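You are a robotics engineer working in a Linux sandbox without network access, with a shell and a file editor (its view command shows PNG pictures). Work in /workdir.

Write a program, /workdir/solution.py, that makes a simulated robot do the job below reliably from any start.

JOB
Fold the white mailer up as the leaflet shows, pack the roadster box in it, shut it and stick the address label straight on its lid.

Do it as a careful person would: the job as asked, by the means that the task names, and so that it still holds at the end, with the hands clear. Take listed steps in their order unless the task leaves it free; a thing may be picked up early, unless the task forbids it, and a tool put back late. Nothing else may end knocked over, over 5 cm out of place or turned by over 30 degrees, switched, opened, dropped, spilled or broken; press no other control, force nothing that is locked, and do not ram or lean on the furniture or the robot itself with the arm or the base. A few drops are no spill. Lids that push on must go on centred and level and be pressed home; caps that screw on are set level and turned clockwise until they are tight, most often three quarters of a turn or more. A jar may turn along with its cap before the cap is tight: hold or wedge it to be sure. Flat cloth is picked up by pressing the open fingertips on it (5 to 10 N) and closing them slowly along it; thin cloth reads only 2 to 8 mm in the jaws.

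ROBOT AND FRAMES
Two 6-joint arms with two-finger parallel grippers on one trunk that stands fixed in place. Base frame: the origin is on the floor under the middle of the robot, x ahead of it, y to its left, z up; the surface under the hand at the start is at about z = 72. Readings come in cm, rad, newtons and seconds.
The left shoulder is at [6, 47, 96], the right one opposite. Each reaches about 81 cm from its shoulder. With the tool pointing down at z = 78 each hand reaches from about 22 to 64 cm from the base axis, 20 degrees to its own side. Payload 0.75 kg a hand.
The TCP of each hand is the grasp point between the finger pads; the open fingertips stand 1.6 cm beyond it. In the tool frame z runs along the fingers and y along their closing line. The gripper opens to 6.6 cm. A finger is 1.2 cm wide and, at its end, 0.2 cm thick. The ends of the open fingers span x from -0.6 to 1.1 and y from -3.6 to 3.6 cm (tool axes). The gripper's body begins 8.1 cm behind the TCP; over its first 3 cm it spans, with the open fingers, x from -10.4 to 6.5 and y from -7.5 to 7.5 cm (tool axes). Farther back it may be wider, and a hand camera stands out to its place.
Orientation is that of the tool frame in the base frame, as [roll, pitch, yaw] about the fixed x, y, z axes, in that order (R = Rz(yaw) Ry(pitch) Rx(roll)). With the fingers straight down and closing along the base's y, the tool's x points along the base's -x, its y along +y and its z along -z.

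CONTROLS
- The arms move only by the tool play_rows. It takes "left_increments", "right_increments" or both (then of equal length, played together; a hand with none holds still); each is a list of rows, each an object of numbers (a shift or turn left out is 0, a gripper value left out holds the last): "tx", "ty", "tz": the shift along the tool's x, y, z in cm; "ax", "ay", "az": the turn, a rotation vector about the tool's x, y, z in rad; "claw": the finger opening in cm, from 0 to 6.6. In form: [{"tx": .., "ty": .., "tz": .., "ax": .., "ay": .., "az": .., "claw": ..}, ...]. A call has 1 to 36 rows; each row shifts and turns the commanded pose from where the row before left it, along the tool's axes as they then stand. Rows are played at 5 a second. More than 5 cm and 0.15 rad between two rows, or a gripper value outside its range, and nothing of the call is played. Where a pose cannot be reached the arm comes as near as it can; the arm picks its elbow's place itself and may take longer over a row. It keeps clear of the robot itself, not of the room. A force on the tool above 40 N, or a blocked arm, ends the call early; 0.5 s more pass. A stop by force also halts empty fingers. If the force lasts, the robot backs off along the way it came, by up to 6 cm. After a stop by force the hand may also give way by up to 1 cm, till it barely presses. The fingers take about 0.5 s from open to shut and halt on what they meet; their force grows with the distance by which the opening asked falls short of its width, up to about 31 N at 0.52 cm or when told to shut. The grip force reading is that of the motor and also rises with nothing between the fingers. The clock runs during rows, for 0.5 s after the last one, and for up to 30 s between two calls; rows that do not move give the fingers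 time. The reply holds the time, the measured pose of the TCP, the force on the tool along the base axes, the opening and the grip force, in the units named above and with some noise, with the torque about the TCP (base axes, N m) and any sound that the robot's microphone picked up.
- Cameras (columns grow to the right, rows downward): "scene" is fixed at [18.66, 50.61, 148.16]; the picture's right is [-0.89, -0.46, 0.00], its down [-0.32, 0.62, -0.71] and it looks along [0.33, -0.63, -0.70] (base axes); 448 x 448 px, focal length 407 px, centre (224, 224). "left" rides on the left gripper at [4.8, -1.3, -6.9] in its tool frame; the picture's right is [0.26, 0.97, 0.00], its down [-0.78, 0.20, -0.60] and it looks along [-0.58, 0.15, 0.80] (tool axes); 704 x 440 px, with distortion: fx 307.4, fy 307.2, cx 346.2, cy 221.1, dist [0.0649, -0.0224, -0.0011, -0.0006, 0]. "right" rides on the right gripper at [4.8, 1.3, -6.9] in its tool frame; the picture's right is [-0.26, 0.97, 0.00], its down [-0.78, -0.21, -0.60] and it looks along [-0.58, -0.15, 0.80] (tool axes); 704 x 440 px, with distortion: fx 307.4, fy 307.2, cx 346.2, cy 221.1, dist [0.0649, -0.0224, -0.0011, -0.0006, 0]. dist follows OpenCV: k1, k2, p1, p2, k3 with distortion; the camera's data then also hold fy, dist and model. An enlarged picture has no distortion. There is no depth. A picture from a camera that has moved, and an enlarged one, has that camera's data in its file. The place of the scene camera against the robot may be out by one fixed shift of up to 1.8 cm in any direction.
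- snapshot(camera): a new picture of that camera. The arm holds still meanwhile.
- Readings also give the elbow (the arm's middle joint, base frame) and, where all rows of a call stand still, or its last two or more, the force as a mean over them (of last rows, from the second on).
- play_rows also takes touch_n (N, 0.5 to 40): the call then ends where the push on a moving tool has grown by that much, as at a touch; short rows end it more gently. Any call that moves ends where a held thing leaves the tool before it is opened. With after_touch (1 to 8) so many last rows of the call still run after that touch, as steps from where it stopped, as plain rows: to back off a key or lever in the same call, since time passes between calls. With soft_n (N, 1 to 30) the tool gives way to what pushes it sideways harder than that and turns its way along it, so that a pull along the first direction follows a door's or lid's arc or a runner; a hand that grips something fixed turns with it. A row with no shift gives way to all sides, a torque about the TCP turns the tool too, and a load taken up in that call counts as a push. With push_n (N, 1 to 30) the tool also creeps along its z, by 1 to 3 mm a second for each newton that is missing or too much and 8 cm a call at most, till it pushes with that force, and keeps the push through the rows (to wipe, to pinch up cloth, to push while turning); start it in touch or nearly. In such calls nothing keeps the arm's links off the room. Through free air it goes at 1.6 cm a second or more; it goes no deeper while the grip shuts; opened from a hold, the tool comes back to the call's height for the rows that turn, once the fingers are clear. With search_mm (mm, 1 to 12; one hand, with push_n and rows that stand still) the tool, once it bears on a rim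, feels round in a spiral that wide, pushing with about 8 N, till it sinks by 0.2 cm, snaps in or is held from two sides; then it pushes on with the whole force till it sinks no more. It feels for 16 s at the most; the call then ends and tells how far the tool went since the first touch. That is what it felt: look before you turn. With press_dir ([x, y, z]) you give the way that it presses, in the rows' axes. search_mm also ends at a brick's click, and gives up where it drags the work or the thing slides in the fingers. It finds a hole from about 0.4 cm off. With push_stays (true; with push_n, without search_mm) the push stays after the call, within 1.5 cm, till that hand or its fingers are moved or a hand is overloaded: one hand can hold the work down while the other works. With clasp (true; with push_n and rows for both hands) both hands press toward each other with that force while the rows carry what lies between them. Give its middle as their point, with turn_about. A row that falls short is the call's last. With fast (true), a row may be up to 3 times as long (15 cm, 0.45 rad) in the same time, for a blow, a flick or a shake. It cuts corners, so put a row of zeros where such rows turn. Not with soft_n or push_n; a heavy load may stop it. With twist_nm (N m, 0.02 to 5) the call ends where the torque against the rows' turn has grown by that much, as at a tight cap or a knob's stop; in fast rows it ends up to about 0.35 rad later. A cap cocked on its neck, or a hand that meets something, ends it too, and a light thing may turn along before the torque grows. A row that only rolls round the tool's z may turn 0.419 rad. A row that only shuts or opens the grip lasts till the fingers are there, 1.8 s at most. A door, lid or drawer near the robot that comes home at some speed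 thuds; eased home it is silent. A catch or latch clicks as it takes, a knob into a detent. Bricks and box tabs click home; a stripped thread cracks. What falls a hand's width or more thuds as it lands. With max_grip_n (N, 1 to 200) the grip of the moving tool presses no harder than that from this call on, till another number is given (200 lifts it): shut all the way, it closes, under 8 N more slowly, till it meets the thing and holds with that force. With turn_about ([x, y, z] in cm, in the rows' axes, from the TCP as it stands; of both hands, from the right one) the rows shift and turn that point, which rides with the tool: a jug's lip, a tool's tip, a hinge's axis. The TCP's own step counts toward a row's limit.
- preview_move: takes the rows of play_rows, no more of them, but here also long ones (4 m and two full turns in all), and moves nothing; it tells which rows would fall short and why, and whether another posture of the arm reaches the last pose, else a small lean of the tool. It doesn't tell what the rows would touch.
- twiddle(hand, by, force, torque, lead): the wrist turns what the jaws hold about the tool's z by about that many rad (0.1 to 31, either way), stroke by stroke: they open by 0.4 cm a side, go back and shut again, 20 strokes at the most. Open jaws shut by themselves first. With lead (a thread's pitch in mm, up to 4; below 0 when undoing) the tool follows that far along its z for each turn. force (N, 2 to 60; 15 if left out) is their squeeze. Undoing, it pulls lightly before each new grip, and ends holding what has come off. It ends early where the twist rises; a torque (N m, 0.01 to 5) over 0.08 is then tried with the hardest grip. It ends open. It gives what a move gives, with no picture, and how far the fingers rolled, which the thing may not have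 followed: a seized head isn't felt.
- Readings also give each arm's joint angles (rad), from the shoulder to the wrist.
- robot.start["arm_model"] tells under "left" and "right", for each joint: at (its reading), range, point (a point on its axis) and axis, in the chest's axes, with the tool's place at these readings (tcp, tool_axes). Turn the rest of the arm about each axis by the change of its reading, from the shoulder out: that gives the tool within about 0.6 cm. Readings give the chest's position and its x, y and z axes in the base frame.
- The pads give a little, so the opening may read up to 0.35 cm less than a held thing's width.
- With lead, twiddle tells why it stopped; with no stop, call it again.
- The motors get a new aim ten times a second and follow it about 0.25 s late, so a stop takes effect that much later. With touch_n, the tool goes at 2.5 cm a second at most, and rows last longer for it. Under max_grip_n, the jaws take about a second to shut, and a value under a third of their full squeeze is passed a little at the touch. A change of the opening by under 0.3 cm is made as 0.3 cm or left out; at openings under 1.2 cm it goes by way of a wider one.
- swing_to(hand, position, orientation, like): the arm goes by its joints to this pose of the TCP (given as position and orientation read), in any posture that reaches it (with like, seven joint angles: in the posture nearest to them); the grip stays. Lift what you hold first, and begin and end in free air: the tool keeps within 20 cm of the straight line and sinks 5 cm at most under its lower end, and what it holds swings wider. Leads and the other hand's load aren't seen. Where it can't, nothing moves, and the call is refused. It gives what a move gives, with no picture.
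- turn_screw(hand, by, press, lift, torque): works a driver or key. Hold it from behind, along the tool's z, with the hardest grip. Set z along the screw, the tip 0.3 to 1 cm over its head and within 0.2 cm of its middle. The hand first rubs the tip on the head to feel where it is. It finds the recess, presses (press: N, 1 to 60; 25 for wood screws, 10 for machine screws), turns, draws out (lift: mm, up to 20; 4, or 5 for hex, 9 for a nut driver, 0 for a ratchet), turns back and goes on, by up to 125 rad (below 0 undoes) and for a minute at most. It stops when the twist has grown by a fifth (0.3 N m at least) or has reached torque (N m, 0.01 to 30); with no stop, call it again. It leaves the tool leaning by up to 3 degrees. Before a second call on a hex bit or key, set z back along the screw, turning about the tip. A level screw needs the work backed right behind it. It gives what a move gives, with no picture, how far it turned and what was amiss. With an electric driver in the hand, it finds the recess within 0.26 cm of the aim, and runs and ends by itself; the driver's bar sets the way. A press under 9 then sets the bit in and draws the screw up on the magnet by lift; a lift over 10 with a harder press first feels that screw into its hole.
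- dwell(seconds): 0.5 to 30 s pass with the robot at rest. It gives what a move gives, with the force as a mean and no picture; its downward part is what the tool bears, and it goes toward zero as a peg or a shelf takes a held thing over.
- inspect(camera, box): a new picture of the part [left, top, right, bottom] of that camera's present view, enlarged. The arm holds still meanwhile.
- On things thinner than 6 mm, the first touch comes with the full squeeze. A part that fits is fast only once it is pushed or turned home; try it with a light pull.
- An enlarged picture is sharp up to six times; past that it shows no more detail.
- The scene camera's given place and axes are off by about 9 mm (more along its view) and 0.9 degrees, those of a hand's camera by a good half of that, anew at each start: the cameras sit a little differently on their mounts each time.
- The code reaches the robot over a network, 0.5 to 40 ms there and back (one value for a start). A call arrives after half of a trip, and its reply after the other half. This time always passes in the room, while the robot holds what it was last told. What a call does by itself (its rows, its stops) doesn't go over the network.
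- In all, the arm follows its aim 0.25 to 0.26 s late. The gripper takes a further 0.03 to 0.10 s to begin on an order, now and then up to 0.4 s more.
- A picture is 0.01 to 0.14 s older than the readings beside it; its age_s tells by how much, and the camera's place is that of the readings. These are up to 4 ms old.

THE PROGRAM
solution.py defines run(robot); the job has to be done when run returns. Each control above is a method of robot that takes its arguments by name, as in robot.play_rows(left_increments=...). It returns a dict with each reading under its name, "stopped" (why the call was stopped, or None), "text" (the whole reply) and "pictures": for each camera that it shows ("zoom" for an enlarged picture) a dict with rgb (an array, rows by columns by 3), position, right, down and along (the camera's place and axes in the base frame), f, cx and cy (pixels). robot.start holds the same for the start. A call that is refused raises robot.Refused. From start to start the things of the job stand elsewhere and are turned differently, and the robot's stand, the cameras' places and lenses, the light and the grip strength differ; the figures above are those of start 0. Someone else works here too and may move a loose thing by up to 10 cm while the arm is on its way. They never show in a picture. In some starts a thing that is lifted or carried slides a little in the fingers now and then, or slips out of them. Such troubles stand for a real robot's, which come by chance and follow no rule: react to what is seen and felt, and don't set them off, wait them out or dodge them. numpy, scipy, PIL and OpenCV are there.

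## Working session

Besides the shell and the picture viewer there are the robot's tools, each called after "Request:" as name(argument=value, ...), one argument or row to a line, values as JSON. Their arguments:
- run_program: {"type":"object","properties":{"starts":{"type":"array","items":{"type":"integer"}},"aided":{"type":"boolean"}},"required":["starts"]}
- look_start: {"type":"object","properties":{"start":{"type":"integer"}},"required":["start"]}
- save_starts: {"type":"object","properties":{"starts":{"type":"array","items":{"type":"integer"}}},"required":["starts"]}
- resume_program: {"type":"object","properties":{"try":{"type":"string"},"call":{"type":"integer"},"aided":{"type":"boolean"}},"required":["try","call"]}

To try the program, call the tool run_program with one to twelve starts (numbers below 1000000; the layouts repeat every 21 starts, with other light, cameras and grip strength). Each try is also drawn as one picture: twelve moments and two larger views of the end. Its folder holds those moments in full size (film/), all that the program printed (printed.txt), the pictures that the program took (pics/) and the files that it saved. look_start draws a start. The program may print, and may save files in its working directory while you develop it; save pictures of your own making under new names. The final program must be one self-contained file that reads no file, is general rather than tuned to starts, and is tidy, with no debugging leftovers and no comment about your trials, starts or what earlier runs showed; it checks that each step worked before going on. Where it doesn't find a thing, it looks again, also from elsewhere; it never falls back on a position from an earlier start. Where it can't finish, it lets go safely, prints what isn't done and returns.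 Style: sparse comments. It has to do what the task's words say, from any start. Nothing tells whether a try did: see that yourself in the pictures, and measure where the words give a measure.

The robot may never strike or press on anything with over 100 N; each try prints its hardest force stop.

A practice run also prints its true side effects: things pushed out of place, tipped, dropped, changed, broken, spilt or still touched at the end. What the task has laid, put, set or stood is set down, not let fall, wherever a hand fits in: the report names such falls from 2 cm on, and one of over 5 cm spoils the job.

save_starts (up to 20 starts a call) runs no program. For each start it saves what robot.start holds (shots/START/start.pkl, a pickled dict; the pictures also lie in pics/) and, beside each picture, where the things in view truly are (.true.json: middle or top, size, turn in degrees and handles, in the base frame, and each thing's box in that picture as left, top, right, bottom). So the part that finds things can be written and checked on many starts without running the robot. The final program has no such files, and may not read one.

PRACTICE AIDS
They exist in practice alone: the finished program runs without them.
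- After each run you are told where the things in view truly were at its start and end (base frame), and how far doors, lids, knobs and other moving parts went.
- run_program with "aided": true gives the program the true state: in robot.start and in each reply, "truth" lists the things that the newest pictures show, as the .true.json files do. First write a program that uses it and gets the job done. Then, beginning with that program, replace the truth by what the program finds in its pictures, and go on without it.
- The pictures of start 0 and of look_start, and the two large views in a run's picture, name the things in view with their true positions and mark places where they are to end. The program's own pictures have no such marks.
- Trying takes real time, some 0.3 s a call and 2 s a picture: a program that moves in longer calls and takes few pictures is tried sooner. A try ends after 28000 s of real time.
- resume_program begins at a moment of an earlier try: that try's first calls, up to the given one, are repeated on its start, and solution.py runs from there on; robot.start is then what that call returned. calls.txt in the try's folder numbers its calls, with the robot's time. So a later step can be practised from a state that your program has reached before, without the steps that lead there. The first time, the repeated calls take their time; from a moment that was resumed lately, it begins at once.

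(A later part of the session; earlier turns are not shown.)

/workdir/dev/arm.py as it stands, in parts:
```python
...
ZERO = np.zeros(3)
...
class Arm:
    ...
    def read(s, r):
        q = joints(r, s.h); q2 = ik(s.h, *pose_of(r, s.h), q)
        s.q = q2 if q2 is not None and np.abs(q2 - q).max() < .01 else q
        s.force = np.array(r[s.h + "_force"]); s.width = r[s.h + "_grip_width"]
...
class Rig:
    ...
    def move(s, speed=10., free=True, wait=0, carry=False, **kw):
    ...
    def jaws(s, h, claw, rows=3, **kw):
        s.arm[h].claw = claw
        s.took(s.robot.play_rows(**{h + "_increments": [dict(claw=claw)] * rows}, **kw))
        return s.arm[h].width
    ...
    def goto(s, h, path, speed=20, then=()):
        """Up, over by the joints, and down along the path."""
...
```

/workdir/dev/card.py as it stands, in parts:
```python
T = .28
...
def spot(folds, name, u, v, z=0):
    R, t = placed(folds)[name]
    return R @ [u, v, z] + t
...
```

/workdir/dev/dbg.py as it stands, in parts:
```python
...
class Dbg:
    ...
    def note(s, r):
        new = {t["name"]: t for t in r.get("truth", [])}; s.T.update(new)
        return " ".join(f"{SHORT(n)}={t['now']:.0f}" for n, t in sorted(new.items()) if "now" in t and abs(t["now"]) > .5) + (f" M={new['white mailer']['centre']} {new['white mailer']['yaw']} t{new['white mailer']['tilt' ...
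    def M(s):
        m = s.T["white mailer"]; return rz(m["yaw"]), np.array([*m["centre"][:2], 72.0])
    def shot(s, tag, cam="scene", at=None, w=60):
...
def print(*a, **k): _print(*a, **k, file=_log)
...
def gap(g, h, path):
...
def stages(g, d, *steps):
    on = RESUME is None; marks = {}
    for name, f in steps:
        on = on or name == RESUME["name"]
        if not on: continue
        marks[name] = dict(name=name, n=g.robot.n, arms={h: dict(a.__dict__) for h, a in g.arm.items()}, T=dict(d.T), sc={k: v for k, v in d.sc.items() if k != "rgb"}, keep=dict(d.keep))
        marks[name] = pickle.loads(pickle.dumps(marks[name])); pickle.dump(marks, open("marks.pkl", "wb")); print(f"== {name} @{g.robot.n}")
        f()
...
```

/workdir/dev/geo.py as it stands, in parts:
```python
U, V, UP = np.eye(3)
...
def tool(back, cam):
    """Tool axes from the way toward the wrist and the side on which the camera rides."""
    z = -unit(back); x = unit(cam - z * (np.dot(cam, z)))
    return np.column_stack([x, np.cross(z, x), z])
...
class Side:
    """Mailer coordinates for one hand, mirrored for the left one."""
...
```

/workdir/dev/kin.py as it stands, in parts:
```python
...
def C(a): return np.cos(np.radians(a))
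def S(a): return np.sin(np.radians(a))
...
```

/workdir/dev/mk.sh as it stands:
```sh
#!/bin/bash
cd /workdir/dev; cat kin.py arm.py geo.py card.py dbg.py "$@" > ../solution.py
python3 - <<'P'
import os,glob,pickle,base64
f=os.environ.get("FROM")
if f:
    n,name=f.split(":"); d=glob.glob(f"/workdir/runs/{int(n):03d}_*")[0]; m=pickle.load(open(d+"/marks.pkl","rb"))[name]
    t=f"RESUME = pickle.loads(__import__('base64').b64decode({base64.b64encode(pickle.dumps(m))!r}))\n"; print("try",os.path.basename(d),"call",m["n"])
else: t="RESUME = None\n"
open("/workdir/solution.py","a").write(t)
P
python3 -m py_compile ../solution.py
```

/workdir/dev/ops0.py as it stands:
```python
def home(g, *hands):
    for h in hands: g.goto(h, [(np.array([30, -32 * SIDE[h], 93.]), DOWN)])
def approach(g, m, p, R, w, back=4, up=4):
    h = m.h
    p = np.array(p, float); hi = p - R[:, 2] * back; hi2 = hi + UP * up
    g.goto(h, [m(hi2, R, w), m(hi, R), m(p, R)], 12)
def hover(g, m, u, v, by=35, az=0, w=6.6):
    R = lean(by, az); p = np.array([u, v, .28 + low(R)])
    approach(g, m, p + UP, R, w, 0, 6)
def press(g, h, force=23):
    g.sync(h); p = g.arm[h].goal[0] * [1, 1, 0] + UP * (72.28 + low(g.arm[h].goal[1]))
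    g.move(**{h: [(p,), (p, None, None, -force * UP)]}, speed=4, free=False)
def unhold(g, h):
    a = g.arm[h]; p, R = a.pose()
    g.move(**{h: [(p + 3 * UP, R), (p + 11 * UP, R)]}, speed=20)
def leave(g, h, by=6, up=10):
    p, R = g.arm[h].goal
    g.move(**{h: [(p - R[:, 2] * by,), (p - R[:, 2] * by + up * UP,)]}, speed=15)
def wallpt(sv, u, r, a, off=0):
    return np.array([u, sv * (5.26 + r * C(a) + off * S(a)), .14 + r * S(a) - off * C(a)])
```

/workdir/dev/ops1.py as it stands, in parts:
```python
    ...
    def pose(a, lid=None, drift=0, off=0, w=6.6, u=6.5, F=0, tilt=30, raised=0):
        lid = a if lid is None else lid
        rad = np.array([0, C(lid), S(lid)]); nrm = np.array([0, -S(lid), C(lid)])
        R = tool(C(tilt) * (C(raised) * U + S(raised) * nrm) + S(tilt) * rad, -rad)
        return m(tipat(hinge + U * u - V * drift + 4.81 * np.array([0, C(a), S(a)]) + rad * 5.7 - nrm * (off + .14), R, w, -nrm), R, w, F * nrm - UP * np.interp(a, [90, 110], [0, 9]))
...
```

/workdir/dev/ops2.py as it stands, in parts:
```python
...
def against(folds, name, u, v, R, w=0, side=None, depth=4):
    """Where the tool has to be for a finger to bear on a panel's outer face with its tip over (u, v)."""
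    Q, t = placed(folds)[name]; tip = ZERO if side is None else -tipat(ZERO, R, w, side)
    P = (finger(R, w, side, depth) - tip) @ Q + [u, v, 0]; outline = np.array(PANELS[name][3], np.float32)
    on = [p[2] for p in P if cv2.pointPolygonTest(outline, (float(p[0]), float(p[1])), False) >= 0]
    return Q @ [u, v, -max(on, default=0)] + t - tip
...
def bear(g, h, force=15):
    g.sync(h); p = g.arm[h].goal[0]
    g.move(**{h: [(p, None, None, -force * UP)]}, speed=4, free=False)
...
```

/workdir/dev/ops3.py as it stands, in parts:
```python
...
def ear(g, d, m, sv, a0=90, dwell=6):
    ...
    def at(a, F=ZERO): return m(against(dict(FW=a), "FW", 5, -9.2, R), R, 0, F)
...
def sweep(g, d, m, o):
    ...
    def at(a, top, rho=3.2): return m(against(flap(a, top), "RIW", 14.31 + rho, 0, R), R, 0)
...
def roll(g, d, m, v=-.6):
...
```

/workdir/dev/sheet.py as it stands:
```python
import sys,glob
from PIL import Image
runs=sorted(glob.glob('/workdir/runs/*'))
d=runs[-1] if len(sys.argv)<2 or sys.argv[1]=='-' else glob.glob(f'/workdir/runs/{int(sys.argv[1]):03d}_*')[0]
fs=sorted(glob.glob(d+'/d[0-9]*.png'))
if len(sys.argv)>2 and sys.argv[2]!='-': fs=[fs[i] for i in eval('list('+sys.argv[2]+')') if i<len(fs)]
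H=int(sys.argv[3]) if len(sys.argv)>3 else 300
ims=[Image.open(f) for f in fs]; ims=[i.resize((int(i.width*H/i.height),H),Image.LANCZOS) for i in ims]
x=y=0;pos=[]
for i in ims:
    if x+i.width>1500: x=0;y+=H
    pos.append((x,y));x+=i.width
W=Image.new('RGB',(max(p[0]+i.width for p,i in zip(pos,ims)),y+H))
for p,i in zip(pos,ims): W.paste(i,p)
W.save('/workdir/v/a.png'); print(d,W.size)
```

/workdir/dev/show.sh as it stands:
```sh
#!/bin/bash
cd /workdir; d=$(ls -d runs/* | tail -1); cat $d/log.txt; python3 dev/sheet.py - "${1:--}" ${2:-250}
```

Request:
resume_program(
  try="072_start8",
  call=184,
  aided=true,
)

```text
start 8: the program ran to its end; ended at 322 s after 25 calls; force stops 0; side effects: parcel back is still touched; parcel left dust is still touched; picture: runs/078_start8/film.png
truly, at the start (base frame, cm): white mailer middle [37.9, -1.5, 72.1], turned -85.0 degrees; roadster box middle [53.6, 31.9, 73.7], turned 41.0 degrees; white mailer inside top [38.3, -1.5, 72.3], turned -85.0 degrees; address label middle [52.9, -34.6, 79.5], turned -79.0 degrees; white mailer left outer wall middle [36.9, 9.7, 72.1], turned to -0.0 degrees (shut 90.0, open 0.0); white mailer left wall top middle [36.6, 12.4, 72.1], turned to 0.0 degrees (shut 90.0, open 0.0); white mailer left front ear middle [29.4, 8.5, 72.1], turned to -0.0 degrees (shut 90.0, open 0.0); white mailer left inner wall middle [36.4, 15.1, 72.1], turned to 0.0 degrees (shut 90.0, open 0.0); white mailer left back ear middle [44.4, 9.9, 72.1], turned to 0.0 degrees (shut 90.0, open 0.0); white mailer right front ear middle [31.3, -12.9, 72.1], turned to -0.0 degrees (shut 90.0, open 0.0); white mailer front wall middle [30.3, -2.2, 72.1], turned to 0.0 degrees (shut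 90.0, open 0.0); white mailer right outer wall middle [38.9, -12.7, 72.1], turned to -0.0 degrees (shut 90.0, open 0.0); white mailer right wall top middle [39.1, -15.4, 72.1], turned to 0.0 degrees (shut 90.0, open 0.0); white mailer right inner wall middle [39.4, -18.1, 72.1], turned to 0.0 degrees (shut 90.0, open 0.0); white mailer back wall middle [45.5, -0.8, 72.1], turned to -0.0 degrees (shut 90.0, open 0.0); white mailer left lid wing middle [52.2, 9.2, 72.1], turned to 0.0 degrees (shut 90.0, open 0.0)
truly, at the end (base frame, cm): white mailer middle [36.1, 0.4, 72.2], turned -91.0 degrees; roadster box middle [53.6, 31.9, 73.7], turned 41.0 degrees; white mailer inside top [36.5, 0.4, 72.3], turned -91.0 degrees; address label middle [52.9, -34.6, 79.5], turned -79.0 degrees; white mailer left back ear middle [41.5, 11.1, 74.4], turned to -1.2 degrees (shut 90.0, open 0.0); white mailer right wall top middle [35.9, -8.1, 76.9], turned to 94.3 degrees (shut 90.0, open 0.0); white mailer left lid wing middle [42.4, 9.7, 82.1], turned to 5.1 degrees (shut 90.0, open 0.0); white mailer right lid wing middle [42.3, -9.1, 82.0], turned to -0.4 degrees (shut 90.0, open 0.0); white mailer left outer wall middle [36.2, 11.7, 72.2], turned to 1.0 degrees (shut 90.0, open 0.0); white mailer right inner wall middle [35.9, -7.7, 74.6], turned to 84.9 degrees (shut 90.0, open 0.0); white mailer right outer wall middle [35.9, -8.4, 74.6], turned to 89.4 degrees (shut 90.0, open 0.0); white mailer right front ear middle [32.9, -8.0, 74.5], turned to 89.4 degrees (shut 90.0, open 0.0); white mailer right back ear middle [38.9, -8.1, 74.4], turned to 89.4 degrees (shut 90.0, open 0.0); white mailer left wall top middle [36.3, 14.4, 72.2], turned to 1.3 degrees (shut 90.0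, open 0.0); white mailer back wall middle [41.3, 0.4, 74.6], turned to 91.0 degrees (shut 90.0, open 0.0); white mailer lid middle [42.4, 0.3, 81.9], turned to -14.3 degrees (shut 90.0, open 0.0)
truly, parts that move: white mailer left outer wall turns from 90 (shut) to 0 (open) degrees: -0 at the start, -0 to 1 on the way, 1 at the end; white mailer left wall top turns from 90 (shut) to 0 (open) degrees: 0 at the start, 0 to 1.3 on the way, 1.3 at the end; white mailer left front ear turns from 90 (shut) to 0 (open) degrees: -0 at the start, -0 to -0 on the way, -0 at the end; white mailer left inner wall turns from 90 (shut) to 0 (open) degrees: 0 at the start, 0 to 0.2 on the way, 0.2 at the end; white mailer left back ear turns from 90 (shut) to 0 (open) degrees: 0 at the start, -1.2 to 0 on the way, -1.2 at the end; white mailer right front ear turns from 90 (shut) to 0 (open) degrees: -0 at the start, -0 to 90 on the way, 89.4 at the end; white mailer front wall turns from 90 (shut) to 0 (open) degrees: 0 at the start, 0 to 82.5 on the way, 82.5 at the end; white mailer right outer wall turns from 90 (shut) to 0 (open) degrees: -0 at the start, -0 to 90.5 on the way, 89.4 at the end
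```

```bash
cd /workdir; dev/show.sh - 370
```

```text
== fin @184
1.5 ROW 89.1 RWT 73.1 RIW 99.4 sum 261.6 bead u 7.564 low 0.298 w 1.33 grip 3.7 [36.8, 0.5, 72.1] 81.5 91.5
     r tip [ 8.38 -0.47  2.53] err [0.06 0.13 0.03] F [ 5.1 -0.8  0.5] w 1.33
(8, 8) ROW 89.9 RWT 70.9 RIW 109.2 sum 270.0 bead u 8.196 low 0.264 w 1.99 grip 5.5 [36.6, 0.5, 72.1] 81.9 91.5
     r tip [ 9.09 -0.67  1.91] err [ 0.04 -0.11 -0.59] F [-14.9   3.8   3.6] w 1.99
(14, 22) ROW 89.8 RWT 74.2 RIW 106.1 sum 270.1 bead u 8.201 low 0.227 w 2.55 grip 13.0 [36.4, 0.2, 72.1] 82.3 91.5
     r tip [ 9.4  -0.86  1.54] err [ 0.45 -0.35 -0.96] F [-26.1   8.2   5. ] w 2.55
(4, 8) ROW 89.8 RWT 74.4 RIW 105.9 sum 270.1 bead u 8.201 low 0.225 w 2.34 grip 5.7 [36.3, 0.2, 72.2] 82.4 91.4
     r tip [ 9.27 -0.67  1.54] err [ 0.31 -0.42 -0.96] F [-10.1   2.2   0.6] w 2.34
free ROW 89.7 RWT 72.3 RIW 106.4 sum 268.4 bead u 8.076 low 0.252 w 0.0 grip 25.8 [36.1, 0.4, 72.2] 82.4 91.3
     r tip [8.27 0.22 7.39] err [-0.22 -0.03  0.39] F [-3.8  2.3 -1.4] w 0.0
== top @195
on ROW 89.8 RWT 75.9 RIW 103.0 sum 268.7 bead u 8.080 low 0.209 w 0.0 grip 25.3 [36.1, 0.4, 72.1] 82.4 91.1
     r tip [8.33 0.05 5.37] err [-0.02 -0.2   0.07] F [0.3 0.8 9. ] w 0.0
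  ! 198 heard: click, click
12 ROW 90.5 RWT 80.1 RIW 99.0 sum 269.6 bead u 8.084 low 0.151 w 0.0 grip 26.3 [36.1, 0.4, 72.1] 82.4 91.1
     r tip [8.23 0.07 5.27] err [-0.12 -0.18  0.07] F [ 1.3  0.3 18.2] w 0.0
20 ROW 90.4 RWT 84.2 RIW 96.3 sum 270.9 bead u 8.194 low 0.104 w 0.0 grip 25.9 [36.1, 0.4, 72.1] 82.4 91.1
     r tip [8.21 0.07 5.23] err [-0.14 -0.18  0.03] F [-4.3  4.8 21.4] w 0.0
28 ROW 89.4 RWT 89.4 RIW 90.3 sum 269.1 bead u 8.126 low 0.055 w 0.0 grip 26.0 [36.1, 0.4, 72.1] 82.4 91.1
     r tip [8.31 0.05 5.2 ] err [-0.04 -0.19  0.  ] F [-7.   7.2 24.3] w 0.0
36 ROW 89.3 RWT 93.4 RIW 85.8 sum 268.5 bead u 8.085 low 0.009 w 0.0 grip 26.3 [36.1, 0.4, 72.1] 82.4 91.1
     r tip [8.3  0.03 5.16] err [-0.04 -0.21 -0.04] F [-9.3  8.5 27. ] w 0.0
[0] tab: RWT=93.5 LBE=-1.2 RIW=85.7 ROW=89.3 RFE=89.4 RBE=89.4 LLW=4.9 LOW=1.0 RLW=-0.4 BW=91.1 LID=-14.3 LIW=0.2
off ROW 89.4 RWT 94.3 RIW 84.9 sum 268.6 bead u 8.086 low -0.003 w 0.0 grip 25.7 [36.1, 0.4, 72.2] 82.4 91.0
     r tip [8.17 0.14 8.19] err [-0.18 -0.11  0.19] F [ 0.6  0.1 -3.2] w 0.0
[1] tab: LBE=-1.2 RWT=94.3 LLW=5.1 RLW=-0.4 LOW=1.0 RIW=84.9 ROW=89.4 RFE=89.4 RBE=89.4 BW=91.0 LID=-14.3 LIW=0.2
/workdir/runs/078_start8 (1178, 370)
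```

```bash
cd /workdir; cat > dev/ops4.py <<'E'
def tabpos(d, side="right"):
    a, b, c = [d.T[f"white mailer {side} " + n]["now"] for n in ("outer wall", "wall top", "inner wall")]
    p = spot(dict(ROW=a, RWT=b, RIW=c), "RIW", 14.31 + 4.75, 0, .14); return f"OW {a:.1f} WT {b:.1f} IW {c:.1f} sum {a + b + c:.1f} bead u {p[0]:.3f} low {p[2] - .15:.3f}"
def seat(g, d, m, o, v=-.6):
    h = m.h; R = tool([-.05, -.12, 1], V); P = g.arm[o.h].pose()
    def push(N, F, z, w): return m([8.06 + w / 2, v, z], R, w, N * U - F * UP), (*P, None, m(ZERO, f=-N * U - 12 * UP)[3])
    g.move(**{h: [m([8.22, v, 2.6], R, 1.5)]}, speed=3, free=False, wait=1)
    a, b = zip(push(9, 3, 2.6, 1.8), push(13, 10, 2.2, 2.2), push(13, 12, 1.4, 2.2))
    g.move(**{h: a, o.h: b}, speed=2, free=False, wait=3); d.at(h); d.note(g.robot.snapshot(camera="scene")); print(tabpos(d, h))
    g.move(**{h: [push(4, 4, 1.4, 2.2)[0], m([8.5, v, 1.6], R, 3.5), m([8.5, v, 7], R, 3.5)], o.h: [push(4, 4, 1.4, 2.2)[1], (*P, None, -15 * UP)]}, speed=15, free=False, wait=1)
    g.jaws(h, 0, 1)
def click(g, d, m, v=-.6):
    h = m.h; R = tool([-.05, -.12, 1], V)
    g.move(**{h: [m([8.35, v, 5.3], R, 0, -5 * UP)]}, speed=8, free=False)
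    g.move(**{h: [m([8.35, v, 5.2], R, 0, -28 * UP)]}, speed=4, free=False, wait=6); d.at(h)
    g.move(**{h: [m([8.35, v, 9], R)]}, speed=10, free=False); d.shot("click", w=70); print(tabpos(d, h))
def sidepose(m, w, out=0):
    R = tool([0, -S(35), C(35)], -V); return m(np.array([8.49, 0, 2.2]) - R[:, 2] * out, R, w)
def holdside(g, d, m):
    h = m.h; path = [sidepose(m, 4, 7), sidepose(m, 4)]
    g.goto(h, path, speed=8); print(gap(g, h, path))
    g.move(**{h: [sidepose(m, 0)]}, speed=3, free=False, wait=4); d.at(h)
def letgo(g, h, by=9, up=0, w=4):
    g.move(**{h: [(*g.arm[h].pose(), None)]}, speed=8, free=False); g.jaws(h, w, 1); leave(g, h, by, up)
E
cat > dev/e15.py <<'E'
def go(g, d):
    L = lambda: Side(d.M(), -1); Rr = lambda: Side(d.M(), 1)
    def swap(): letgo(g, "left"); d.shot("free", w=80); holdside(g, d, Rr()); bear(g, "right"); d.shot("held", w=80)
    def ears(): ear(g, d, L(), 1, 86); ear(g, d, L(), -1, 86); d.shot("ears", w=80)
    def rolled(): roll(g, d, L()); d.shot("rolled", w=80); seat(g, d, L(), Rr()); click(g, d, L())
    stages(g, d, ("top", lambda: click(g, d, Rr())), ("swap", swap), ("ears", ears), ("sweep", lambda: sweep(g, d, L(), Rr())), ("roll", rolled), ("pack", lambda: 0))
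E
FROM=78:top dev/mk.sh ops0.py ops1.py ops2.py ops3.py ops4.py e15.py
```

```text
try 078_start8 call 195
```

Request:
resume_program(
  try="078_start8",
  call=195,
  aided=true,
)

```text
start 8: the program ran to its end; ended at 414 s after 70 calls; force stops 0; side effects: parcel right side is still touched; parcel right inner is still touched; picture: runs/079_start8/film.png
truly, at the start (base frame, cm): white mailer middle [37.9, -1.5, 72.1], turned -85.0 degrees; roadster box middle [53.6, 31.9, 73.7], turned 41.0 degrees; white mailer inside top [38.3, -1.5, 72.3], turned -85.0 degrees; address label middle [52.9, -34.6, 79.5], turned -79.0 degrees; white mailer left outer wall middle [36.9, 9.7, 72.1], turned to -0.0 degrees (shut 90.0, open 0.0); white mailer left wall top middle [36.6, 12.4, 72.1], turned to 0.0 degrees (shut 90.0, open 0.0); white mailer left front ear middle [29.4, 8.5, 72.1], turned to -0.0 degrees (shut 90.0, open 0.0); white mailer left inner wall middle [36.4, 15.1, 72.1], turned to 0.0 degrees (shut 90.0, open 0.0); white mailer left back ear middle [44.4, 9.9, 72.1], turned to 0.0 degrees (shut 90.0, open 0.0); white mailer right front ear middle [31.3, -12.9, 72.1], turned to -0.0 degrees (shut 90.0, open 0.0); white mailer front wall middle [30.3, -2.2, 72.1], turned to 0.0 degrees (shut 90.0, open 0.0); white mailer right outer wall middle [38.9, -12.7, 72.1], turned to -0.0 degrees (shut 90.0, open 0.0); white mailer right wall top middle [39.1, -15.4, 72.1], turned to 0.0 degrees (shut 90.0, open 0.0); white mailer right inner wall middle [39.4, -18.1, 72.1], turned to 0.0 degrees (shut 90.0, open 0.0); white mailer back wall middle [45.5, -0.8, 72.1], turned to -0.0 degrees (shut 90.0, open 0.0); white mailer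 left lid wing middle [52.2, 9.2, 72.1], turned to 0.0 degrees (shut 90.0, open 0.0)
truly, at the end (base frame, cm): white mailer middle [35.4, 0.4, 72.2], turned -91.0 degrees; roadster box middle [53.6, 31.9, 73.7], turned 41.0 degrees; white mailer inside top [35.8, 0.4, 72.3], turned -91.0 degrees; address label middle [52.9, -34.6, 79.5], turned -79.0 degrees; white mailer right outer wall middle [35.2, -8.5, 74.6], turned to 89.7 degrees (shut 90.0, open 0.0); white mailer right inner wall middle [35.2, -7.8, 74.6], turned to 88.5 degrees (shut 90.0, open 0.0); white mailer right wall top middle [35.2, -8.1, 76.9], turned to 92.2 degrees (shut 90.0, open 0.0); white mailer right front ear middle [32.2, -8.1, 74.5], turned to 89.5 degrees (shut 90.0, open 0.0); white mailer right back ear middle [38.2, -8.2, 74.4], turned to 89.5 degrees (shut 90.0, open 0.0); white mailer left inner wall middle [35.6, 11.0, 77.9], turned to 32.2 degrees (shut 90.0, open 0.0); white mailer left lid wing middle [42.2, 9.6, 82.0], turned to 0.7 degrees (shut 90.0, open 0.0); white mailer left wall top middle [35.7, 12.6, 75.9], turned to 56.0 degrees (shut 90.0, open 0.0); white mailer left front ear middle [32.5, 9.1, 74.5], turned to 84.4 degrees (shut 90.0, open 0.0); white mailer left back ear middle [38.6, 9.0, 74.5], turned to 85.4 degrees (shut 90.0, open 0.0); white mailer left outer wall middle [35.6, 10.9, 73.9], turned to 43.4 degrees (shut 90.0, open 0.0); white mailer front wall middle [30.1, 0.5, 74.5], turned to 89.0 degrees (shut 90.0, open 0.0)
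truly, parts that move: white mailer left outer wall turns from 90 (shut) to 0 (open) degrees: -0 at the start, -0 to 90.6 on the way, 43.4 at the end; white mailer left wall top turns from 90 (shut) to 0 (open) degrees: 0 at the start, 0 to 99.5 on the way, 56 at the end; white mailer left front ear turns from 90 (shut) to 0 (open) degrees: -0 at the start, -4.1 to 90.1 on the way, 84.4 at the end; white mailer left inner wall turns from 90 (shut) to 0 (open) degrees: 0 at the start, 0 to 60.6 on the way, 32.2 at the end; white mailer left back ear turns from 90 (shut) to 0 (open) degrees: 0 at the start, -1.2 to 141.1 on the way, 85.4 at the end; white mailer right front ear turns from 90 (shut) to 0 (open) degrees: -0 at the start, -0 to 89.8 on the way, 89.5 at the end; white mailer front wall turns from 90 (shut) to 0 (open) degrees: 0 at the start, 0 to 89 on the way, 89 at the end; white mailer right outer wall turns from 90 (shut) to 0 (open) degrees: -0 at the start, -0 to 90.4 on the way, 89.7 at the end
```

```bash
cd /workdir; dev/show.sh - 250
```

```text
== top @195
  ! 197 heard: click, click
     r tip [ 8.28 -0.64  5.21] err [-0.07 -0.04  0.01] F [-1.7  6.1 22.7] w 0.0
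[0] click: BW=91 LBE=-1 LLW=5 LOW=1 LWT=1 LID=-14 RBE=89 RFE=89 RIW=88 ROW=89 RWT=91 M=[36.1, 0.4, 72.2] -91.0 t0
OW 89.4 WT 90.6 IW 88.5 sum 268.5 bead u 8.076 low 0.041
== swap @199
[1] free: LBE=-1 LLW=1 LOW=1 LWT=1 LID=-15 RBE=89 RFE=89 RIW=88 ROW=89 RWT=91 M=[36.0, 0.5, 72.1] -91.0 t0
stand 3.7 gap 16.7 body z 4.7 feeder 22.5 q4..6 [-1.   0.7  1.9] [-0.9  0.8  2. ]
     r tip [8.35 0.02 2.16] err [-0.14  0.02 -0.04] F [ 3.4 -1.9  2.5] w 0.84
[2] held: BW=91 FW=88 LBE=-1 LLW=1 LWT=1 RBE=90 RFE=90 RIW=90 ROW=90 RWT=91 M=[35.9, 0.7, 72.2] -90.0 t0
== ears @212
stand 10.7 gap 10.1 body z 1.4 feeder 37.7 q4..6 [ 1.4  0.6 -2.7] [ 2.3  1.  -2.3]
     l tip [-6.19  2.76  1.88] err [-0.   -0.21 -0.12] F [-3.  -3.7  3. ] w 0.0
[3] ear: BW=91 FW=88 LBE=140 LLW=1 LOW=1 LWT=1 RBE=90 RFE=90 RIW=90 ROW=90 RWT=91 M=[35.9, 0.6, 72.2] -90.0 t0
stand 2.8 gap 8.9 body z 1.3 feeder 39.7 q4..6 [-1.2 -0.8  0.2] [-1.  -0.7  0.5]
     l tip [-6.3  -2.95  1.93] err [-0.14  0.05 -0.08] F [-3.7 -2.1  1.5] w 0.0
[4] ear: BW=91 FW=88 LBE=83 LOW=1 LWT=1 RBE=90 RFE=90 RIW=90 ROW=90 RWT=91 M=[35.8, 0.5, 72.2] -90.0 t0
[5] ears: FW=88 LBE=83 LFE=82 LOW=1 LWT=1 RBE=90 RFE=90 RIW=90 ROW=90 RWT=91 M=[35.8, 0.5, 72.2] -90.0 t0
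== sweep @230
stand 10.3 gap 7.2 body z 1.3 feeder 37.6 q4..6 [ 1.7  0.7 -2.8] [ 1.8  0.8 -2.3]
     l tip [-17.86  -0.     0.76] err [-0.06 -0.   -0.1 ] F [-4.1 -2.6  2.8] w 0.0
     r tip [ 8.55 -0.21  2.09] err [ 0.12 -0.07  0.  ] F [-2.4  4.1 20.1] w 0.84
[6] under: BW=91 FW=88 LFE=82 LIW=4 LOW=9 LWT=5 RBE=90 RFE=90 RIW=90 ROW=90 RWT=91 M=[35.7, 0.4, 72.3] -91.0 t1
     l tip [-15.21  -0.21   5.79] err [-0.05 -0.04 -0.11] F [-1.  -2.  -4.4] w 0.0
[7] sweep: FW=88 LBE=84 LFE=82 LIW=9 LOW=35 LWT=10 RBE=90 RFE=90 RIW=89 ROW=90 RWT=91 M=[35.7, 0.4, 72.4] -91.0 t2
     l tip [-7.33  0.06  7.82] err [-0.25  0.08 -0.19] F [-6.6 -5.7  2.7] w 0.0
[8] sweep: FW=88 LBE=90 LFE=90 LIW=12 LLW=1 LOW=91 LWT=20 RBE=90 RFE=90 RIW=89 ROW=90 RWT=92 M=[35.7, 0.4, 72.4] -91.0 t1
     l tip [-5.47  0.17  6.19] err [-0.07  0.16  0.08] F [-4.1 -3.5  4.8] w 0.0
[9] sweep: BW=90 LBE=90 LIW=9 LLW=1 LOW=90 LWT=70 LID=-15 RBE=89 RFE=89 RIW=89 ROW=90 RWT=92 M=[35.7, 0.3, 72.1] -91.0 t0
[10] rest: BW=90 FW=88 LIW=2 LLW=1 LOW=47 LWT=34 RBE=90 RFE=90 RIW=89 ROW=90 RWT=92 M=[35.7, 0.3, 72.2] -91.0 t0
== roll @246
stand 4.8 gap 1.0 body z 9.9 feeder 33.2 q4..6 [-0.   0.6 -2.4] [ 0.2  0.8 -2.1]
     l tip [-8.07 -0.26  3.  ] err [0.11 0.34 0.89] F [-0.7 -0.6  9.8] w 1.75
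[11] rolled: FW=88 LBE=90 LIW=56 LLW=1 LOW=90 LWT=100 RBE=90 RFE=90 RIW=89 ROW=90 RWT=92 M=[35.7, 0.3, 72.1] -91.0 t0
     l tip [-8.53 -0.55  2.89] err [0.63 0.05 1.49] F [16.  -2.  24.8] w 2.45
OW 88.7 WT 98.1 IW 60.6 sum 247.4 bead u 6.438 low 0.323
  ! 258 stopped in row 2 (left hand): the held thing left the tool
slip stopped in row 2 (left hand): the held thing left the tool; the commanded pose is now the measured one
     l tip [-8.4  -0.59  5.12] err [-0.05  0.01 -0.08] F [ 4.3  5.7 27.6] w 0.0
[12] click: FW=89 LBE=85 LFE=84 LIW=32 LLW=1 LOW=43 LWT=56 RBE=90 RFE=90 RIW=88 ROW=90 RWT=92 M=[35.4, 0.4, 72.2] -91.0 t0
OW 43.4 WT 56.0 IW 32.2 sum 131.6 bead u 9.053 low 7.511
== pack @265
/workdir/runs/079_start8 (1500, 750)
```

View /workdir/v/a.png

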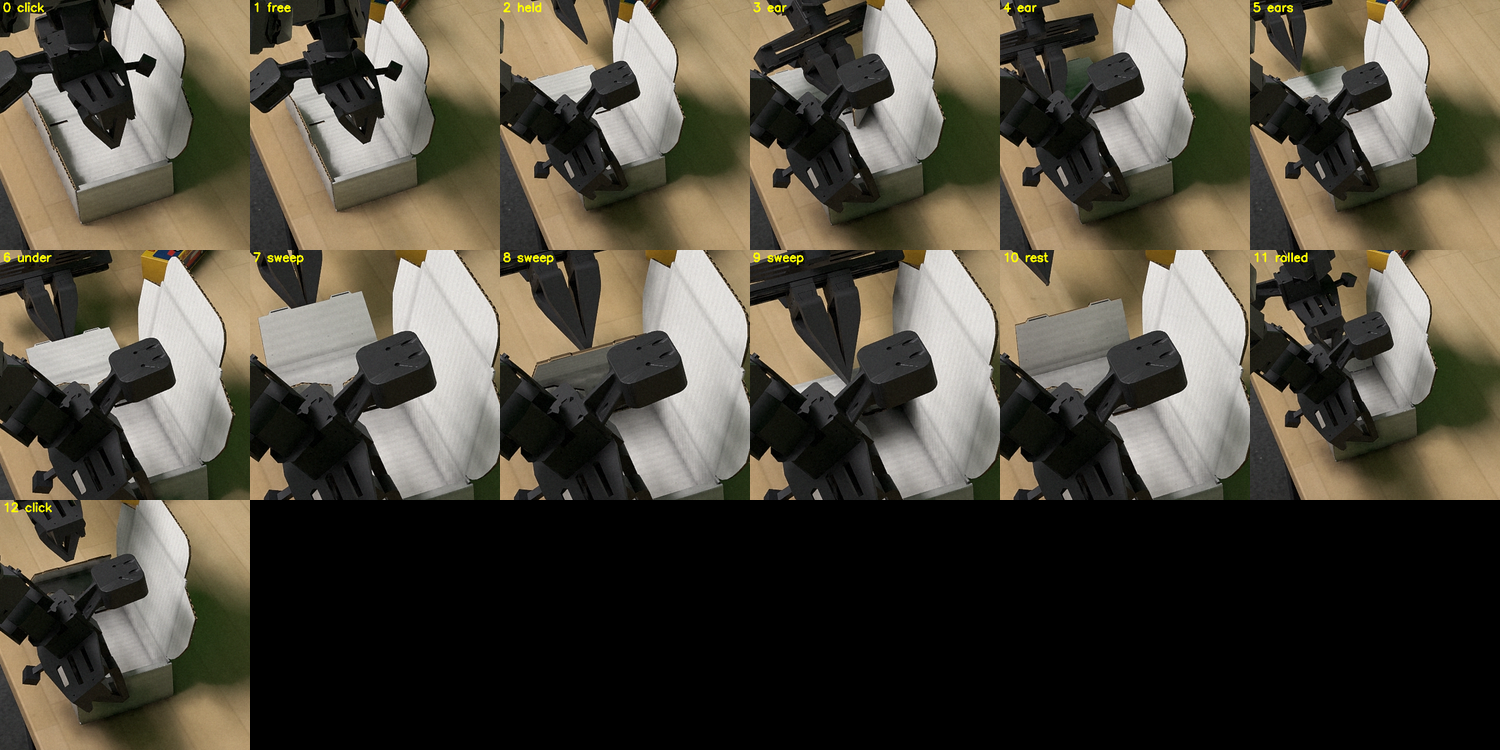

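```bash
cd /workdir; cat >> dev/ops4.py <<'E'
def roll(g, d, m, o, v=-.6):
    h = m.h; P = g.arm[o.h].pose()
    def at(a, top, wall, rho, w, by=0, N=0, F=0):
        R = tool([S(by), -.12, C(by)], V)
        return m(against(dict(ROW=a, RWT=top, RIW=wall), "RIW", 14.31 + rho, v, R, w, -U, 1.5), R, w, N * U - F * UP), (*P, None, m(ZERO, f=-N * U - 15 * UP)[3])
    over = [at(60, 35, 15, 3.4, 6.2, 10), at(84, 42, 18, 3.5, 6.2, 8), at(90, 50, 22, 3.6, 6.2, 6), at(91, 66, 29, 3.7, 6.2, 3), at(91, 78, 38, 3.8, 5.8, 2), at(91, 82, 53, 3.8, 5, 1), at(91, 85, 64, 3.8, 4.2, 0, 3)]
    home = [at(90, 78, 87, 3.1, 3.4, 0, 6, -2), at(90, 70, 110, 2.5, 2.8, 0, 10, -1)]
    down = [at(90, 70, 110, 2.9, 2.8, 0, 13, 10), at(90, 70, 110, 3.7, 2.8, 0, 13, 12)]
    def play(path, **kw): a, b = zip(*path); g.move(**{h: a, o.h: b}, free=False, **kw); d.at(h); d.note(g.robot.snapshot(camera="scene")); print(tabpos(d, h))
    path = [x[0] for x in over + home]
    g.goto(h, [at(25, 28, 12, 3.4, 6.2, 10)[0]], then=path); print(gap(g, h, path))
    play(over, speed=5); play(home, speed=3, wait=1); play(down, speed=2, wait=3)
    R = tool([0, -.12, 1], V); ease = at(90, 70, 110, 3.7, 2.8, 0, 4, 4)
    g.move(**{h: [ease[0], m([8.5, v, 1.6], R, 3.5), m([8.5, v, 7], R, 3.5)], o.h: [ease[1], (*P, None, -15 * UP)]}, speed=15, free=False, wait=1)
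    g.jaws(h, 0, 1)
E
sed -i 's/def rolled().*/def rolled(): roll(g, d, L(), Rr()); click(g, d, L())/' dev/e15.py; sed -i 's/R = tool(\[-.05, -.12, 1\], V)$/R = tool([0, -.12, 1], V)/' dev/ops4.py
FROM=79:roll dev/mk.sh ops0.py ops1.py ops2.py ops3.py ops4.py e15.py
```

```text
try 079_start8 call 246
```

Request:
resume_program(
  try="079_start8",
  call=246,
  aided=true,
)

```text
start 8: the program ran to its end; ended at 415 s after 20 calls; force stops 0; side effects: parcel right side is still touched; parcel right inner is still touched; picture: runs/080_start8/film.png
truly, at the start (base frame, cm): white mailer middle [37.9, -1.5, 72.1], turned -85.0 degrees; roadster box middle [53.6, 31.9, 73.7], turned 41.0 degrees; white mailer inside top [38.3, -1.5, 72.3], turned -85.0 degrees; address label middle [52.9, -34.6, 79.5], turned -79.0 degrees; white mailer left outer wall middle [36.9, 9.7, 72.1], turned to -0.0 degrees (shut 90.0, open 0.0); white mailer left wall top middle [36.6, 12.4, 72.1], turned to 0.0 degrees (shut 90.0, open 0.0); white mailer left front ear middle [29.4, 8.5, 72.1], turned to -0.0 degrees (shut 90.0, open 0.0); white mailer left inner wall middle [36.4, 15.1, 72.1], turned to 0.0 degrees (shut 90.0, open 0.0); white mailer left back ear middle [44.4, 9.9, 72.1], turned to 0.0 degrees (shut 90.0, open 0.0); white mailer right front ear middle [31.3, -12.9, 72.1], turned to -0.0 degrees (shut 90.0, open 0.0); white mailer front wall middle [30.3, -2.2, 72.1], turned to 0.0 degrees (shut 90.0, open 0.0); white mailer right outer wall middle [38.9, -12.7, 72.1], turned to -0.0 degrees (shut 90.0, open 0.0); white mailer right wall top middle [39.1, -15.4, 72.1], turned to 0.0 degrees (shut 90.0, open 0.0); white mailer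 right inner wall middle [39.4, -18.1, 72.1], turned to 0.0 degrees (shut 90.0, open 0.0); white mailer back wall middle [45.5, -0.8, 72.1], turned to -0.0 degrees (shut 90.0, open 0.0); white mailer left lid wing middle [52.2, 9.2, 72.1], turned to 0.0 degrees (shut 90.0, open 0.0)
truly, at the end (base frame, cm): white mailer middle [35.3, 0.5, 72.2], turned -91.0 degrees; roadster box middle [53.6, 31.9, 73.7], turned 41.0 degrees; white mailer inside top [35.7, 0.5, 72.3], turned -91.0 degrees; address label middle [52.9, -34.6, 79.5], turned -79.0 degrees; white mailer right outer wall middle [35.1, -8.4, 74.6], turned to 89.7 degrees (shut 90.0, open 0.0); white mailer right inner wall middle [35.1, -7.7, 74.6], turned to 88.0 degrees (shut 90.0, open 0.0); white mailer right wall top middle [35.1, -8.0, 76.9], turned to 92.7 degrees (shut 90.0, open 0.0); white mailer right front ear middle [32.1, -8.0, 74.5], turned to 89.5 degrees (shut 90.0, open 0.0); white mailer right back ear middle [38.1, -8.1, 74.4], turned to 89.5 degrees (shut 90.0, open 0.0); white mailer left inner wall middle [35.5, 11.0, 77.9], turned to 34.3 degrees (shut 90.0, open 0.0); white mailer left lid wing middle [42.1, 9.7, 82.0], turned to 0.7 degrees (shut 90.0, open 0.0); white mailer left wall top middle [35.6, 12.7, 75.9], turned to 54.7 degrees (shut 90.0, open 0.0); white mailer left front ear middle [32.4, 9.2, 74.5], turned to 84.2 degrees (shut 90.0, open 0.0); white mailer left outer wall middle [35.5, 11.0, 73.9], turned to 44.2 degrees (shut 90.0, open 0.0); white mailer left back ear middle [38.5, 9.1, 74.5], turned to 85.6 degrees (shut 90.0, open 0.0); white mailer front wall middle [30.0, 0.6, 74.5], turned to 88.6 degrees (shut 90.0, open 0.0)
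truly, parts that move: white mailer left outer wall turns from 90 (shut) to 0 (open) degrees: -0 at the start, -0 to 90.6 on the way, 44.2 at the end; white mailer left wall top turns from 90 (shut) to 0 (open) degrees: 0 at the start, 0 to 98.6 on the way, 54.7 at the end; white mailer left front ear turns from 90 (shut) to 0 (open) degrees: -0 at the start, -4.1 to 140.8 on the way, 84.2 at the end; white mailer left inner wall turns from 90 (shut) to 0 (open) degrees: 0 at the start, 0 to 63.9 on the way, 34.3 at the end; white mailer left back ear turns from 90 (shut) to 0 (open) degrees: 0 at the start, -1.2 to 141.1 on the way, 85.6 at the end; white mailer right front ear turns from 90 (shut) to 0 (open) degrees: -0 at the start, -0 to 89.8 on the way, 89.5 at the end; white mailer front wall turns from 90 (shut) to 0 (open) degrees: 0 at the start, 0 to 88.6 on the way, 88.6 at the end; white mailer right outer wall turns from 90 (shut) to 0 (open) degrees: -0 at the start, -0 to 90.4 on the way, 89.7 at the end
```

```bash
cd /workdir; dev/show.sh - 250
```

```text
== roll @246
stand 4.8 gap 1.1 body z 9.6 feeder 33.4 q4..6 [-0.   0.6 -2.4] [ 0.2  0.8 -2.1]
     l tip [-8.01 -0.45  2.05] err [0.11 0.15 0.27] F [ 0.9 -1.1  3.4] w 4.23
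OW 88.3 WT 98.6 IW 45.9 sum 232.8 bead u 5.425 low 0.923
     l tip [-8.82 -0.64  3.23] err [ 0.63 -0.14  0.56] F [23.5  4.  -5.3] w 3.11
OW 88.7 WT 96.3 IW 63.2 sum 248.2 bead u 6.497 low 0.319
     l tip [-8.89 -0.5   2.62] err [ 0.56 -0.2   1.15] F [16.7 -2.7 20.7] w 3.04
OW 88.7 WT 95.8 IW 63.9 sum 248.4 bead u 6.512 low 0.319
  ! 259 stopped in row 2 (left hand): the held thing left the tool
slip stopped in row 2 (left hand): the held thing left the tool; the commanded pose is now the measured one
     l tip [-8.39 -0.67  5.14] err [-0.04 -0.07 -0.06] F [ 3.2  4.5 22.1] w 0.0
[0] click: FW=89 LBE=86 LFE=84 LIW=34 LLW=1 LOW=44 LWT=55 RBE=90 RFE=90 RIW=88 ROW=90 RWT=93 M=[35.3, 0.5, 72.2] -91.0 t0
OW 44.2 WT 54.7 IW 34.3 sum 133.2 bead u 8.914 low 7.471
== pack @266
/workdir/runs/080_start8 (250, 250)
```

```bash
cd /workdir; python3 - <<'E'
s=open('dev/ops4.py').read()
s=s.replace("at(91, 66, 29, 3.7, 6.2, 3), at(91, 78, 38, 3.8, 5.8, 2), at(91, 82, 53, 3.8, 5, 1), at(91, 85, 64, 3.8, 4.2, 0, 3)]","at(91, 66, 29, 3.9, 6.2, 3), at(91, 78, 38, 3.9, 5.8, 2), at(91, 82, 53, 3.8, 5, 1), at(91, 85, 64, 3.7, 4, 0, 3, -1)]").replace("at(90, 50, 22, 3.6,","at(90, 50, 22, 3.8,").replace("at(84, 42, 18, 3.5","at(84, 42, 18, 3.7")
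s=s.replace("home = [at(90, 78, 87, 3.1, 3.4, 0, 6, -2), at(90, 70, 110, 2.5, 2.8, 0, 10, -1)]","home = [at(90, 78, 87, 3.7, 3, 0, 6, -2), at(90, 70, 110, 3.7, 2.4, 0, 10, -1)]")
s=s.replace("down = [at(90, 70, 110, 2.9, 2.8, 0, 13, 10), at(90, 70, 110, 3.7, 2.8, 0, 13, 12)]","down = [at(90, 70, 110, 3.7, 2.4, 0, 13, 14)]").replace("ease = at(90, 70, 110, 3.7, 2.8, 0, 4, 4)","ease = at(90, 70, 110, 3.7, 2.4, 0, 4, 4)")
open('dev/ops4.py','w').write(s)
E
FROM=79:roll dev/mk.sh ops0.py ops1.py ops2.py ops3.py ops4.py e15.py
```

```text
try 079_start8 call 246
```

Request:
resume_program(
  try="079_start8",
  call=246,
  aided=true,
)

```text
start 8: the program ran to its end; ended at 410 s after 16 calls; force stops 0; side effects: parcel right side is still touched; parcel right inner is still touched; picture: runs/081_start8/film.png
truly, at the start (base frame, cm): white mailer middle [37.9, -1.5, 72.1], turned -85.0 degrees; roadster box middle [53.6, 31.9, 73.7], turned 41.0 degrees; white mailer inside top [38.3, -1.5, 72.3], turned -85.0 degrees; address label middle [52.9, -34.6, 79.5], turned -79.0 degrees; white mailer left outer wall middle [36.9, 9.7, 72.1], turned to -0.0 degrees (shut 90.0, open 0.0); white mailer left wall top middle [36.6, 12.4, 72.1], turned to 0.0 degrees (shut 90.0, open 0.0); white mailer left front ear middle [29.4, 8.5, 72.1], turned to -0.0 degrees (shut 90.0, open 0.0); white mailer left inner wall middle [36.4, 15.1, 72.1], turned to 0.0 degrees (shut 90.0, open 0.0); white mailer left back ear middle [44.4, 9.9, 72.1], turned to 0.0 degrees (shut 90.0, open 0.0); white mailer right front ear middle [31.3, -12.9, 72.1], turned to -0.0 degrees (shut 90.0, open 0.0); white mailer front wall middle [30.3, -2.2, 72.1], turned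 to 0.0 degrees (shut 90.0, open 0.0); white mailer right outer wall middle [38.9, -12.7, 72.1], turned to -0.0 degrees (shut 90.0, open 0.0); white mailer right wall top middle [39.1, -15.4, 72.1], turned to 0.0 degrees (shut 90.0, open 0.0); white mailer right inner wall middle [39.4, -18.1, 72.1], turned to 0.0 degrees (shut 90.0, open 0.0); white mailer back wall middle [45.5, -0.8, 72.1], turned to -0.0 degrees (shut 90.0, open 0.0); white mailer left lid wing middle [52.2, 9.2, 72.1], turned to 0.0 degrees (shut 90.0, open 0.0)
truly, at the end (base frame, cm): white mailer middle [35.0, 0.4, 72.2], turned -89.0 degrees; roadster box middle [53.6, 31.9, 73.7], turned 41.0 degrees; address label middle [52.9, -34.6, 79.5], turned -79.0 degrees; white mailer right outer wall middle [35.1, -8.4, 74.6], turned to 89.9 degrees (shut 90.0, open 0.0); white mailer right inner wall middle [35.1, -7.7, 74.6], turned to 88.2 degrees (shut 90.0, open 0.0); white mailer right wall top middle [35.1, -8.0, 76.9], turned to 92.4 degrees (shut 90.0, open 0.0); white mailer right front ear middle [32.1, -8.1, 74.4], turned to 89.5 degrees (shut 90.0, open 0.0); white mailer left lid wing middle [41.6, 9.9, 82.0], turned to 0.7 degrees (shut 90.0, open 0.0); white mailer left inner wall middle [34.9, 13.5, 76.3], turned to 38.4 degrees (shut 90.0, open 0.0); white mailer left front ear middle [31.9, 9.4, 74.5], turned to 76.6 degrees (shut 90.0, open 0.0); white mailer left back ear middle [37.9, 9.3, 74.5], turned to 82.6 degrees (shut 90.0, open 0.0); white mailer front wall middle [29.8, 0.4, 74.5], turned to 89.7 degrees (shut 90.0, open 0.0); white mailer right lid wing middle [41.8, -8.9, 82.0], turned to -0.4 degrees (shut 90.0, open 0.0); white mailer left outer wall middle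 [34.9, 11.6, 72.8], turned to 15.3 degrees (shut 90.0, open 0.0); white mailer back wall middle [40.3, 0.5, 74.6], turned to 90.0 degrees (shut 90.0, open 0.0); white mailer left wall top middle [34.9, 14.0, 73.8], turned to 52.9 degrees (shut 90.0, open 0.0)
truly, parts that move: white mailer left outer wall turns from 90 (shut) to 0 (open) degrees: -0 at the start, -0 to 88.7 on the way, 15.3 at the end; white mailer left wall top turns from 90 (shut) to 0 (open) degrees: 0 at the start, 0 to 98.6 on the way, 52.9 at the end; white mailer left front ear turns from 90 (shut) to 0 (open) degrees: -0 at the start, -0 to 89.3 on the way, 76.6 at the end; white mailer left inner wall turns from 90 (shut) to 0 (open) degrees: 0 at the start, 0 to 75.1 on the way, 38.4 at the end; white mailer left back ear turns from 90 (shut) to 0 (open) degrees: 0 at the start, 0 to 89.4 on the way, 82.6 at the end; white mailer right front ear turns from 90 (shut) to 0 (open) degrees: -0 at the start, -0 to 89.5 on the way, 89.5 at the end; white mailer front wall turns from 90 (shut) to 0 (open) degrees: 0 at the start, 0 to 90.5 on the way, 89.7 at the end; white mailer right outer wall turns from 90 (shut) to 0 (open) degrees: -0 at the start, -0 to 90 on the way, 89.9 at the end
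```

```bash
cd /workdir; dev/show.sh - 250
```

```text
== roll @246
stand 4.8 gap 1.1 body z 9.3 feeder 33.3 q4..6 [-0.   0.6 -2.4] [ 0.2  0.8 -2.1]
     l tip [-8.05 -0.5   2.11] err [0.01 0.1  0.24] F [-1.  -2.7  2.4] w 4.03
OW 88.6 WT 98.6 IW 47.3 sum 234.5 bead u 5.514 low 0.836
     l tip [-8.4  -0.58  2.26] err [ 0.95 -0.07  0.79] F [23.   3.9 -3.5] w 2.69
OW 88.7 WT 96.9 IW 62.3 sum 247.9 bead u 6.475 low 0.321
     l tip [-8.54 -0.51  1.89] err [ 0.62 -0.22  0.42] F [25.3  2.9 15.2] w 2.76
OW 88.5 WT 88.1 IW 75.1 sum 251.7 bead u 6.785 low 0.319
     l tip [-9.75 -1.1   3.46] err [-1.4  -0.5  -1.74] F [-0.2  5.7 10. ] w 0.0
[0] click: BW=90 FW=90 LBE=83 LFE=77 LIW=38 LLW=1 LOW=15 LWT=53 RFE=90 RIW=88 ROW=90 RWT=92 M=[35.0, 0.4, 72.2] -89.0 t0
OW 15.2 WT 52.9 IW 38.4 sum 106.5 bead u 12.367 low 6.434
== pack @262
/workdir/runs/081_start8 (250, 250)
```

```bash
cd /workdir; cat >> dev/ops4.py <<'E'
def roll(g, d, m, o, v=-.6):
    h = m.h; P = g.arm[o.h].pose(); arm = g.arm[h]
    def at(a, top, wall, rho, w, by=0):
        R = tool([S(by), -.12, C(by)], V)
        return m(against(dict(ROW=a, RWT=top, RIW=wall), "RIW", 14.31 + rho, v, R, w, -U, 1.5), R, w)
    def look(): d.at(h, g.last[h + "_gripper_force"]); d.note(g.robot.snapshot(camera="scene")); print(tabpos(d, h), d.T["white mailer"]["centre"])
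    over = [at(60, 35, 15, 3.4, 6.2, 10), at(84, 42, 18, 3.7, 6.2, 8), at(90, 50, 22, 3.8, 6.2, 6), at(91, 66, 29, 3.9, 6.2, 3), at(91, 84, 32, 3.9, 5.8, 2), at(91, 94, 41, 3.8, 4.6, 1), at(91, 95, 55, 3.7, 3.2)]
    g.goto(h, [at(25, 28, 12, 3.4, 6.2, 10)], then=over); print(gap(g, h, over))
    g.move(**{h: over}, speed=5, free=False); look()
    R = tool([0, -.12, 1], V)
    g.move(**{h: [m([8.95 - w / 2, v, z], R, w) for w, z in ((2.4, 1.6), (1.8, 1.7), (1.3, 1.8))]}, speed=2, free=False, wait=2); look()
    g.move(**{h: [m([8.45, v, 1.8], R, 0)]}, speed=2, free=False, wait=3); look()
    for k in range(3):
        if arm.width < 1: break
        g.move(**{h: [m([8.45, v, 1.8], tool([0, t, 1], V)) for t in (-.3, 0, -.12)]}, speed=5, free=False); look()
    def push(N, F, z, w): return m([8.06 + w / 2, v, z], R, w, N * U - F * UP), (*P, None, m(ZERO, f=-N * U - 15 * UP)[3])
    a, b = zip(push(9, 3, 1.8, 1.5), push(13, 10, 1.6, 2.2), push(13, 14, 1.2, 2.2))
    g.move(**{h: a, o.h: b}, speed=2, free=False, wait=3); look()
    ease = push(4, 4, 1.2, 2.2)
    g.move(**{h: [ease[0], m([8.5, v, 1.6], R, 3.5), m([8.5, v, 7], R, 3.5)], o.h: [ease[1], (*P, None, -15 * UP)]}, speed=15, free=False, wait=1)
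    g.jaws(h, 0, 1); look()
E
FROM=79:roll dev/mk.sh ops0.py ops1.py ops2.py ops3.py ops4.py e15.py
```

```text
try 079_start8 call 246
```

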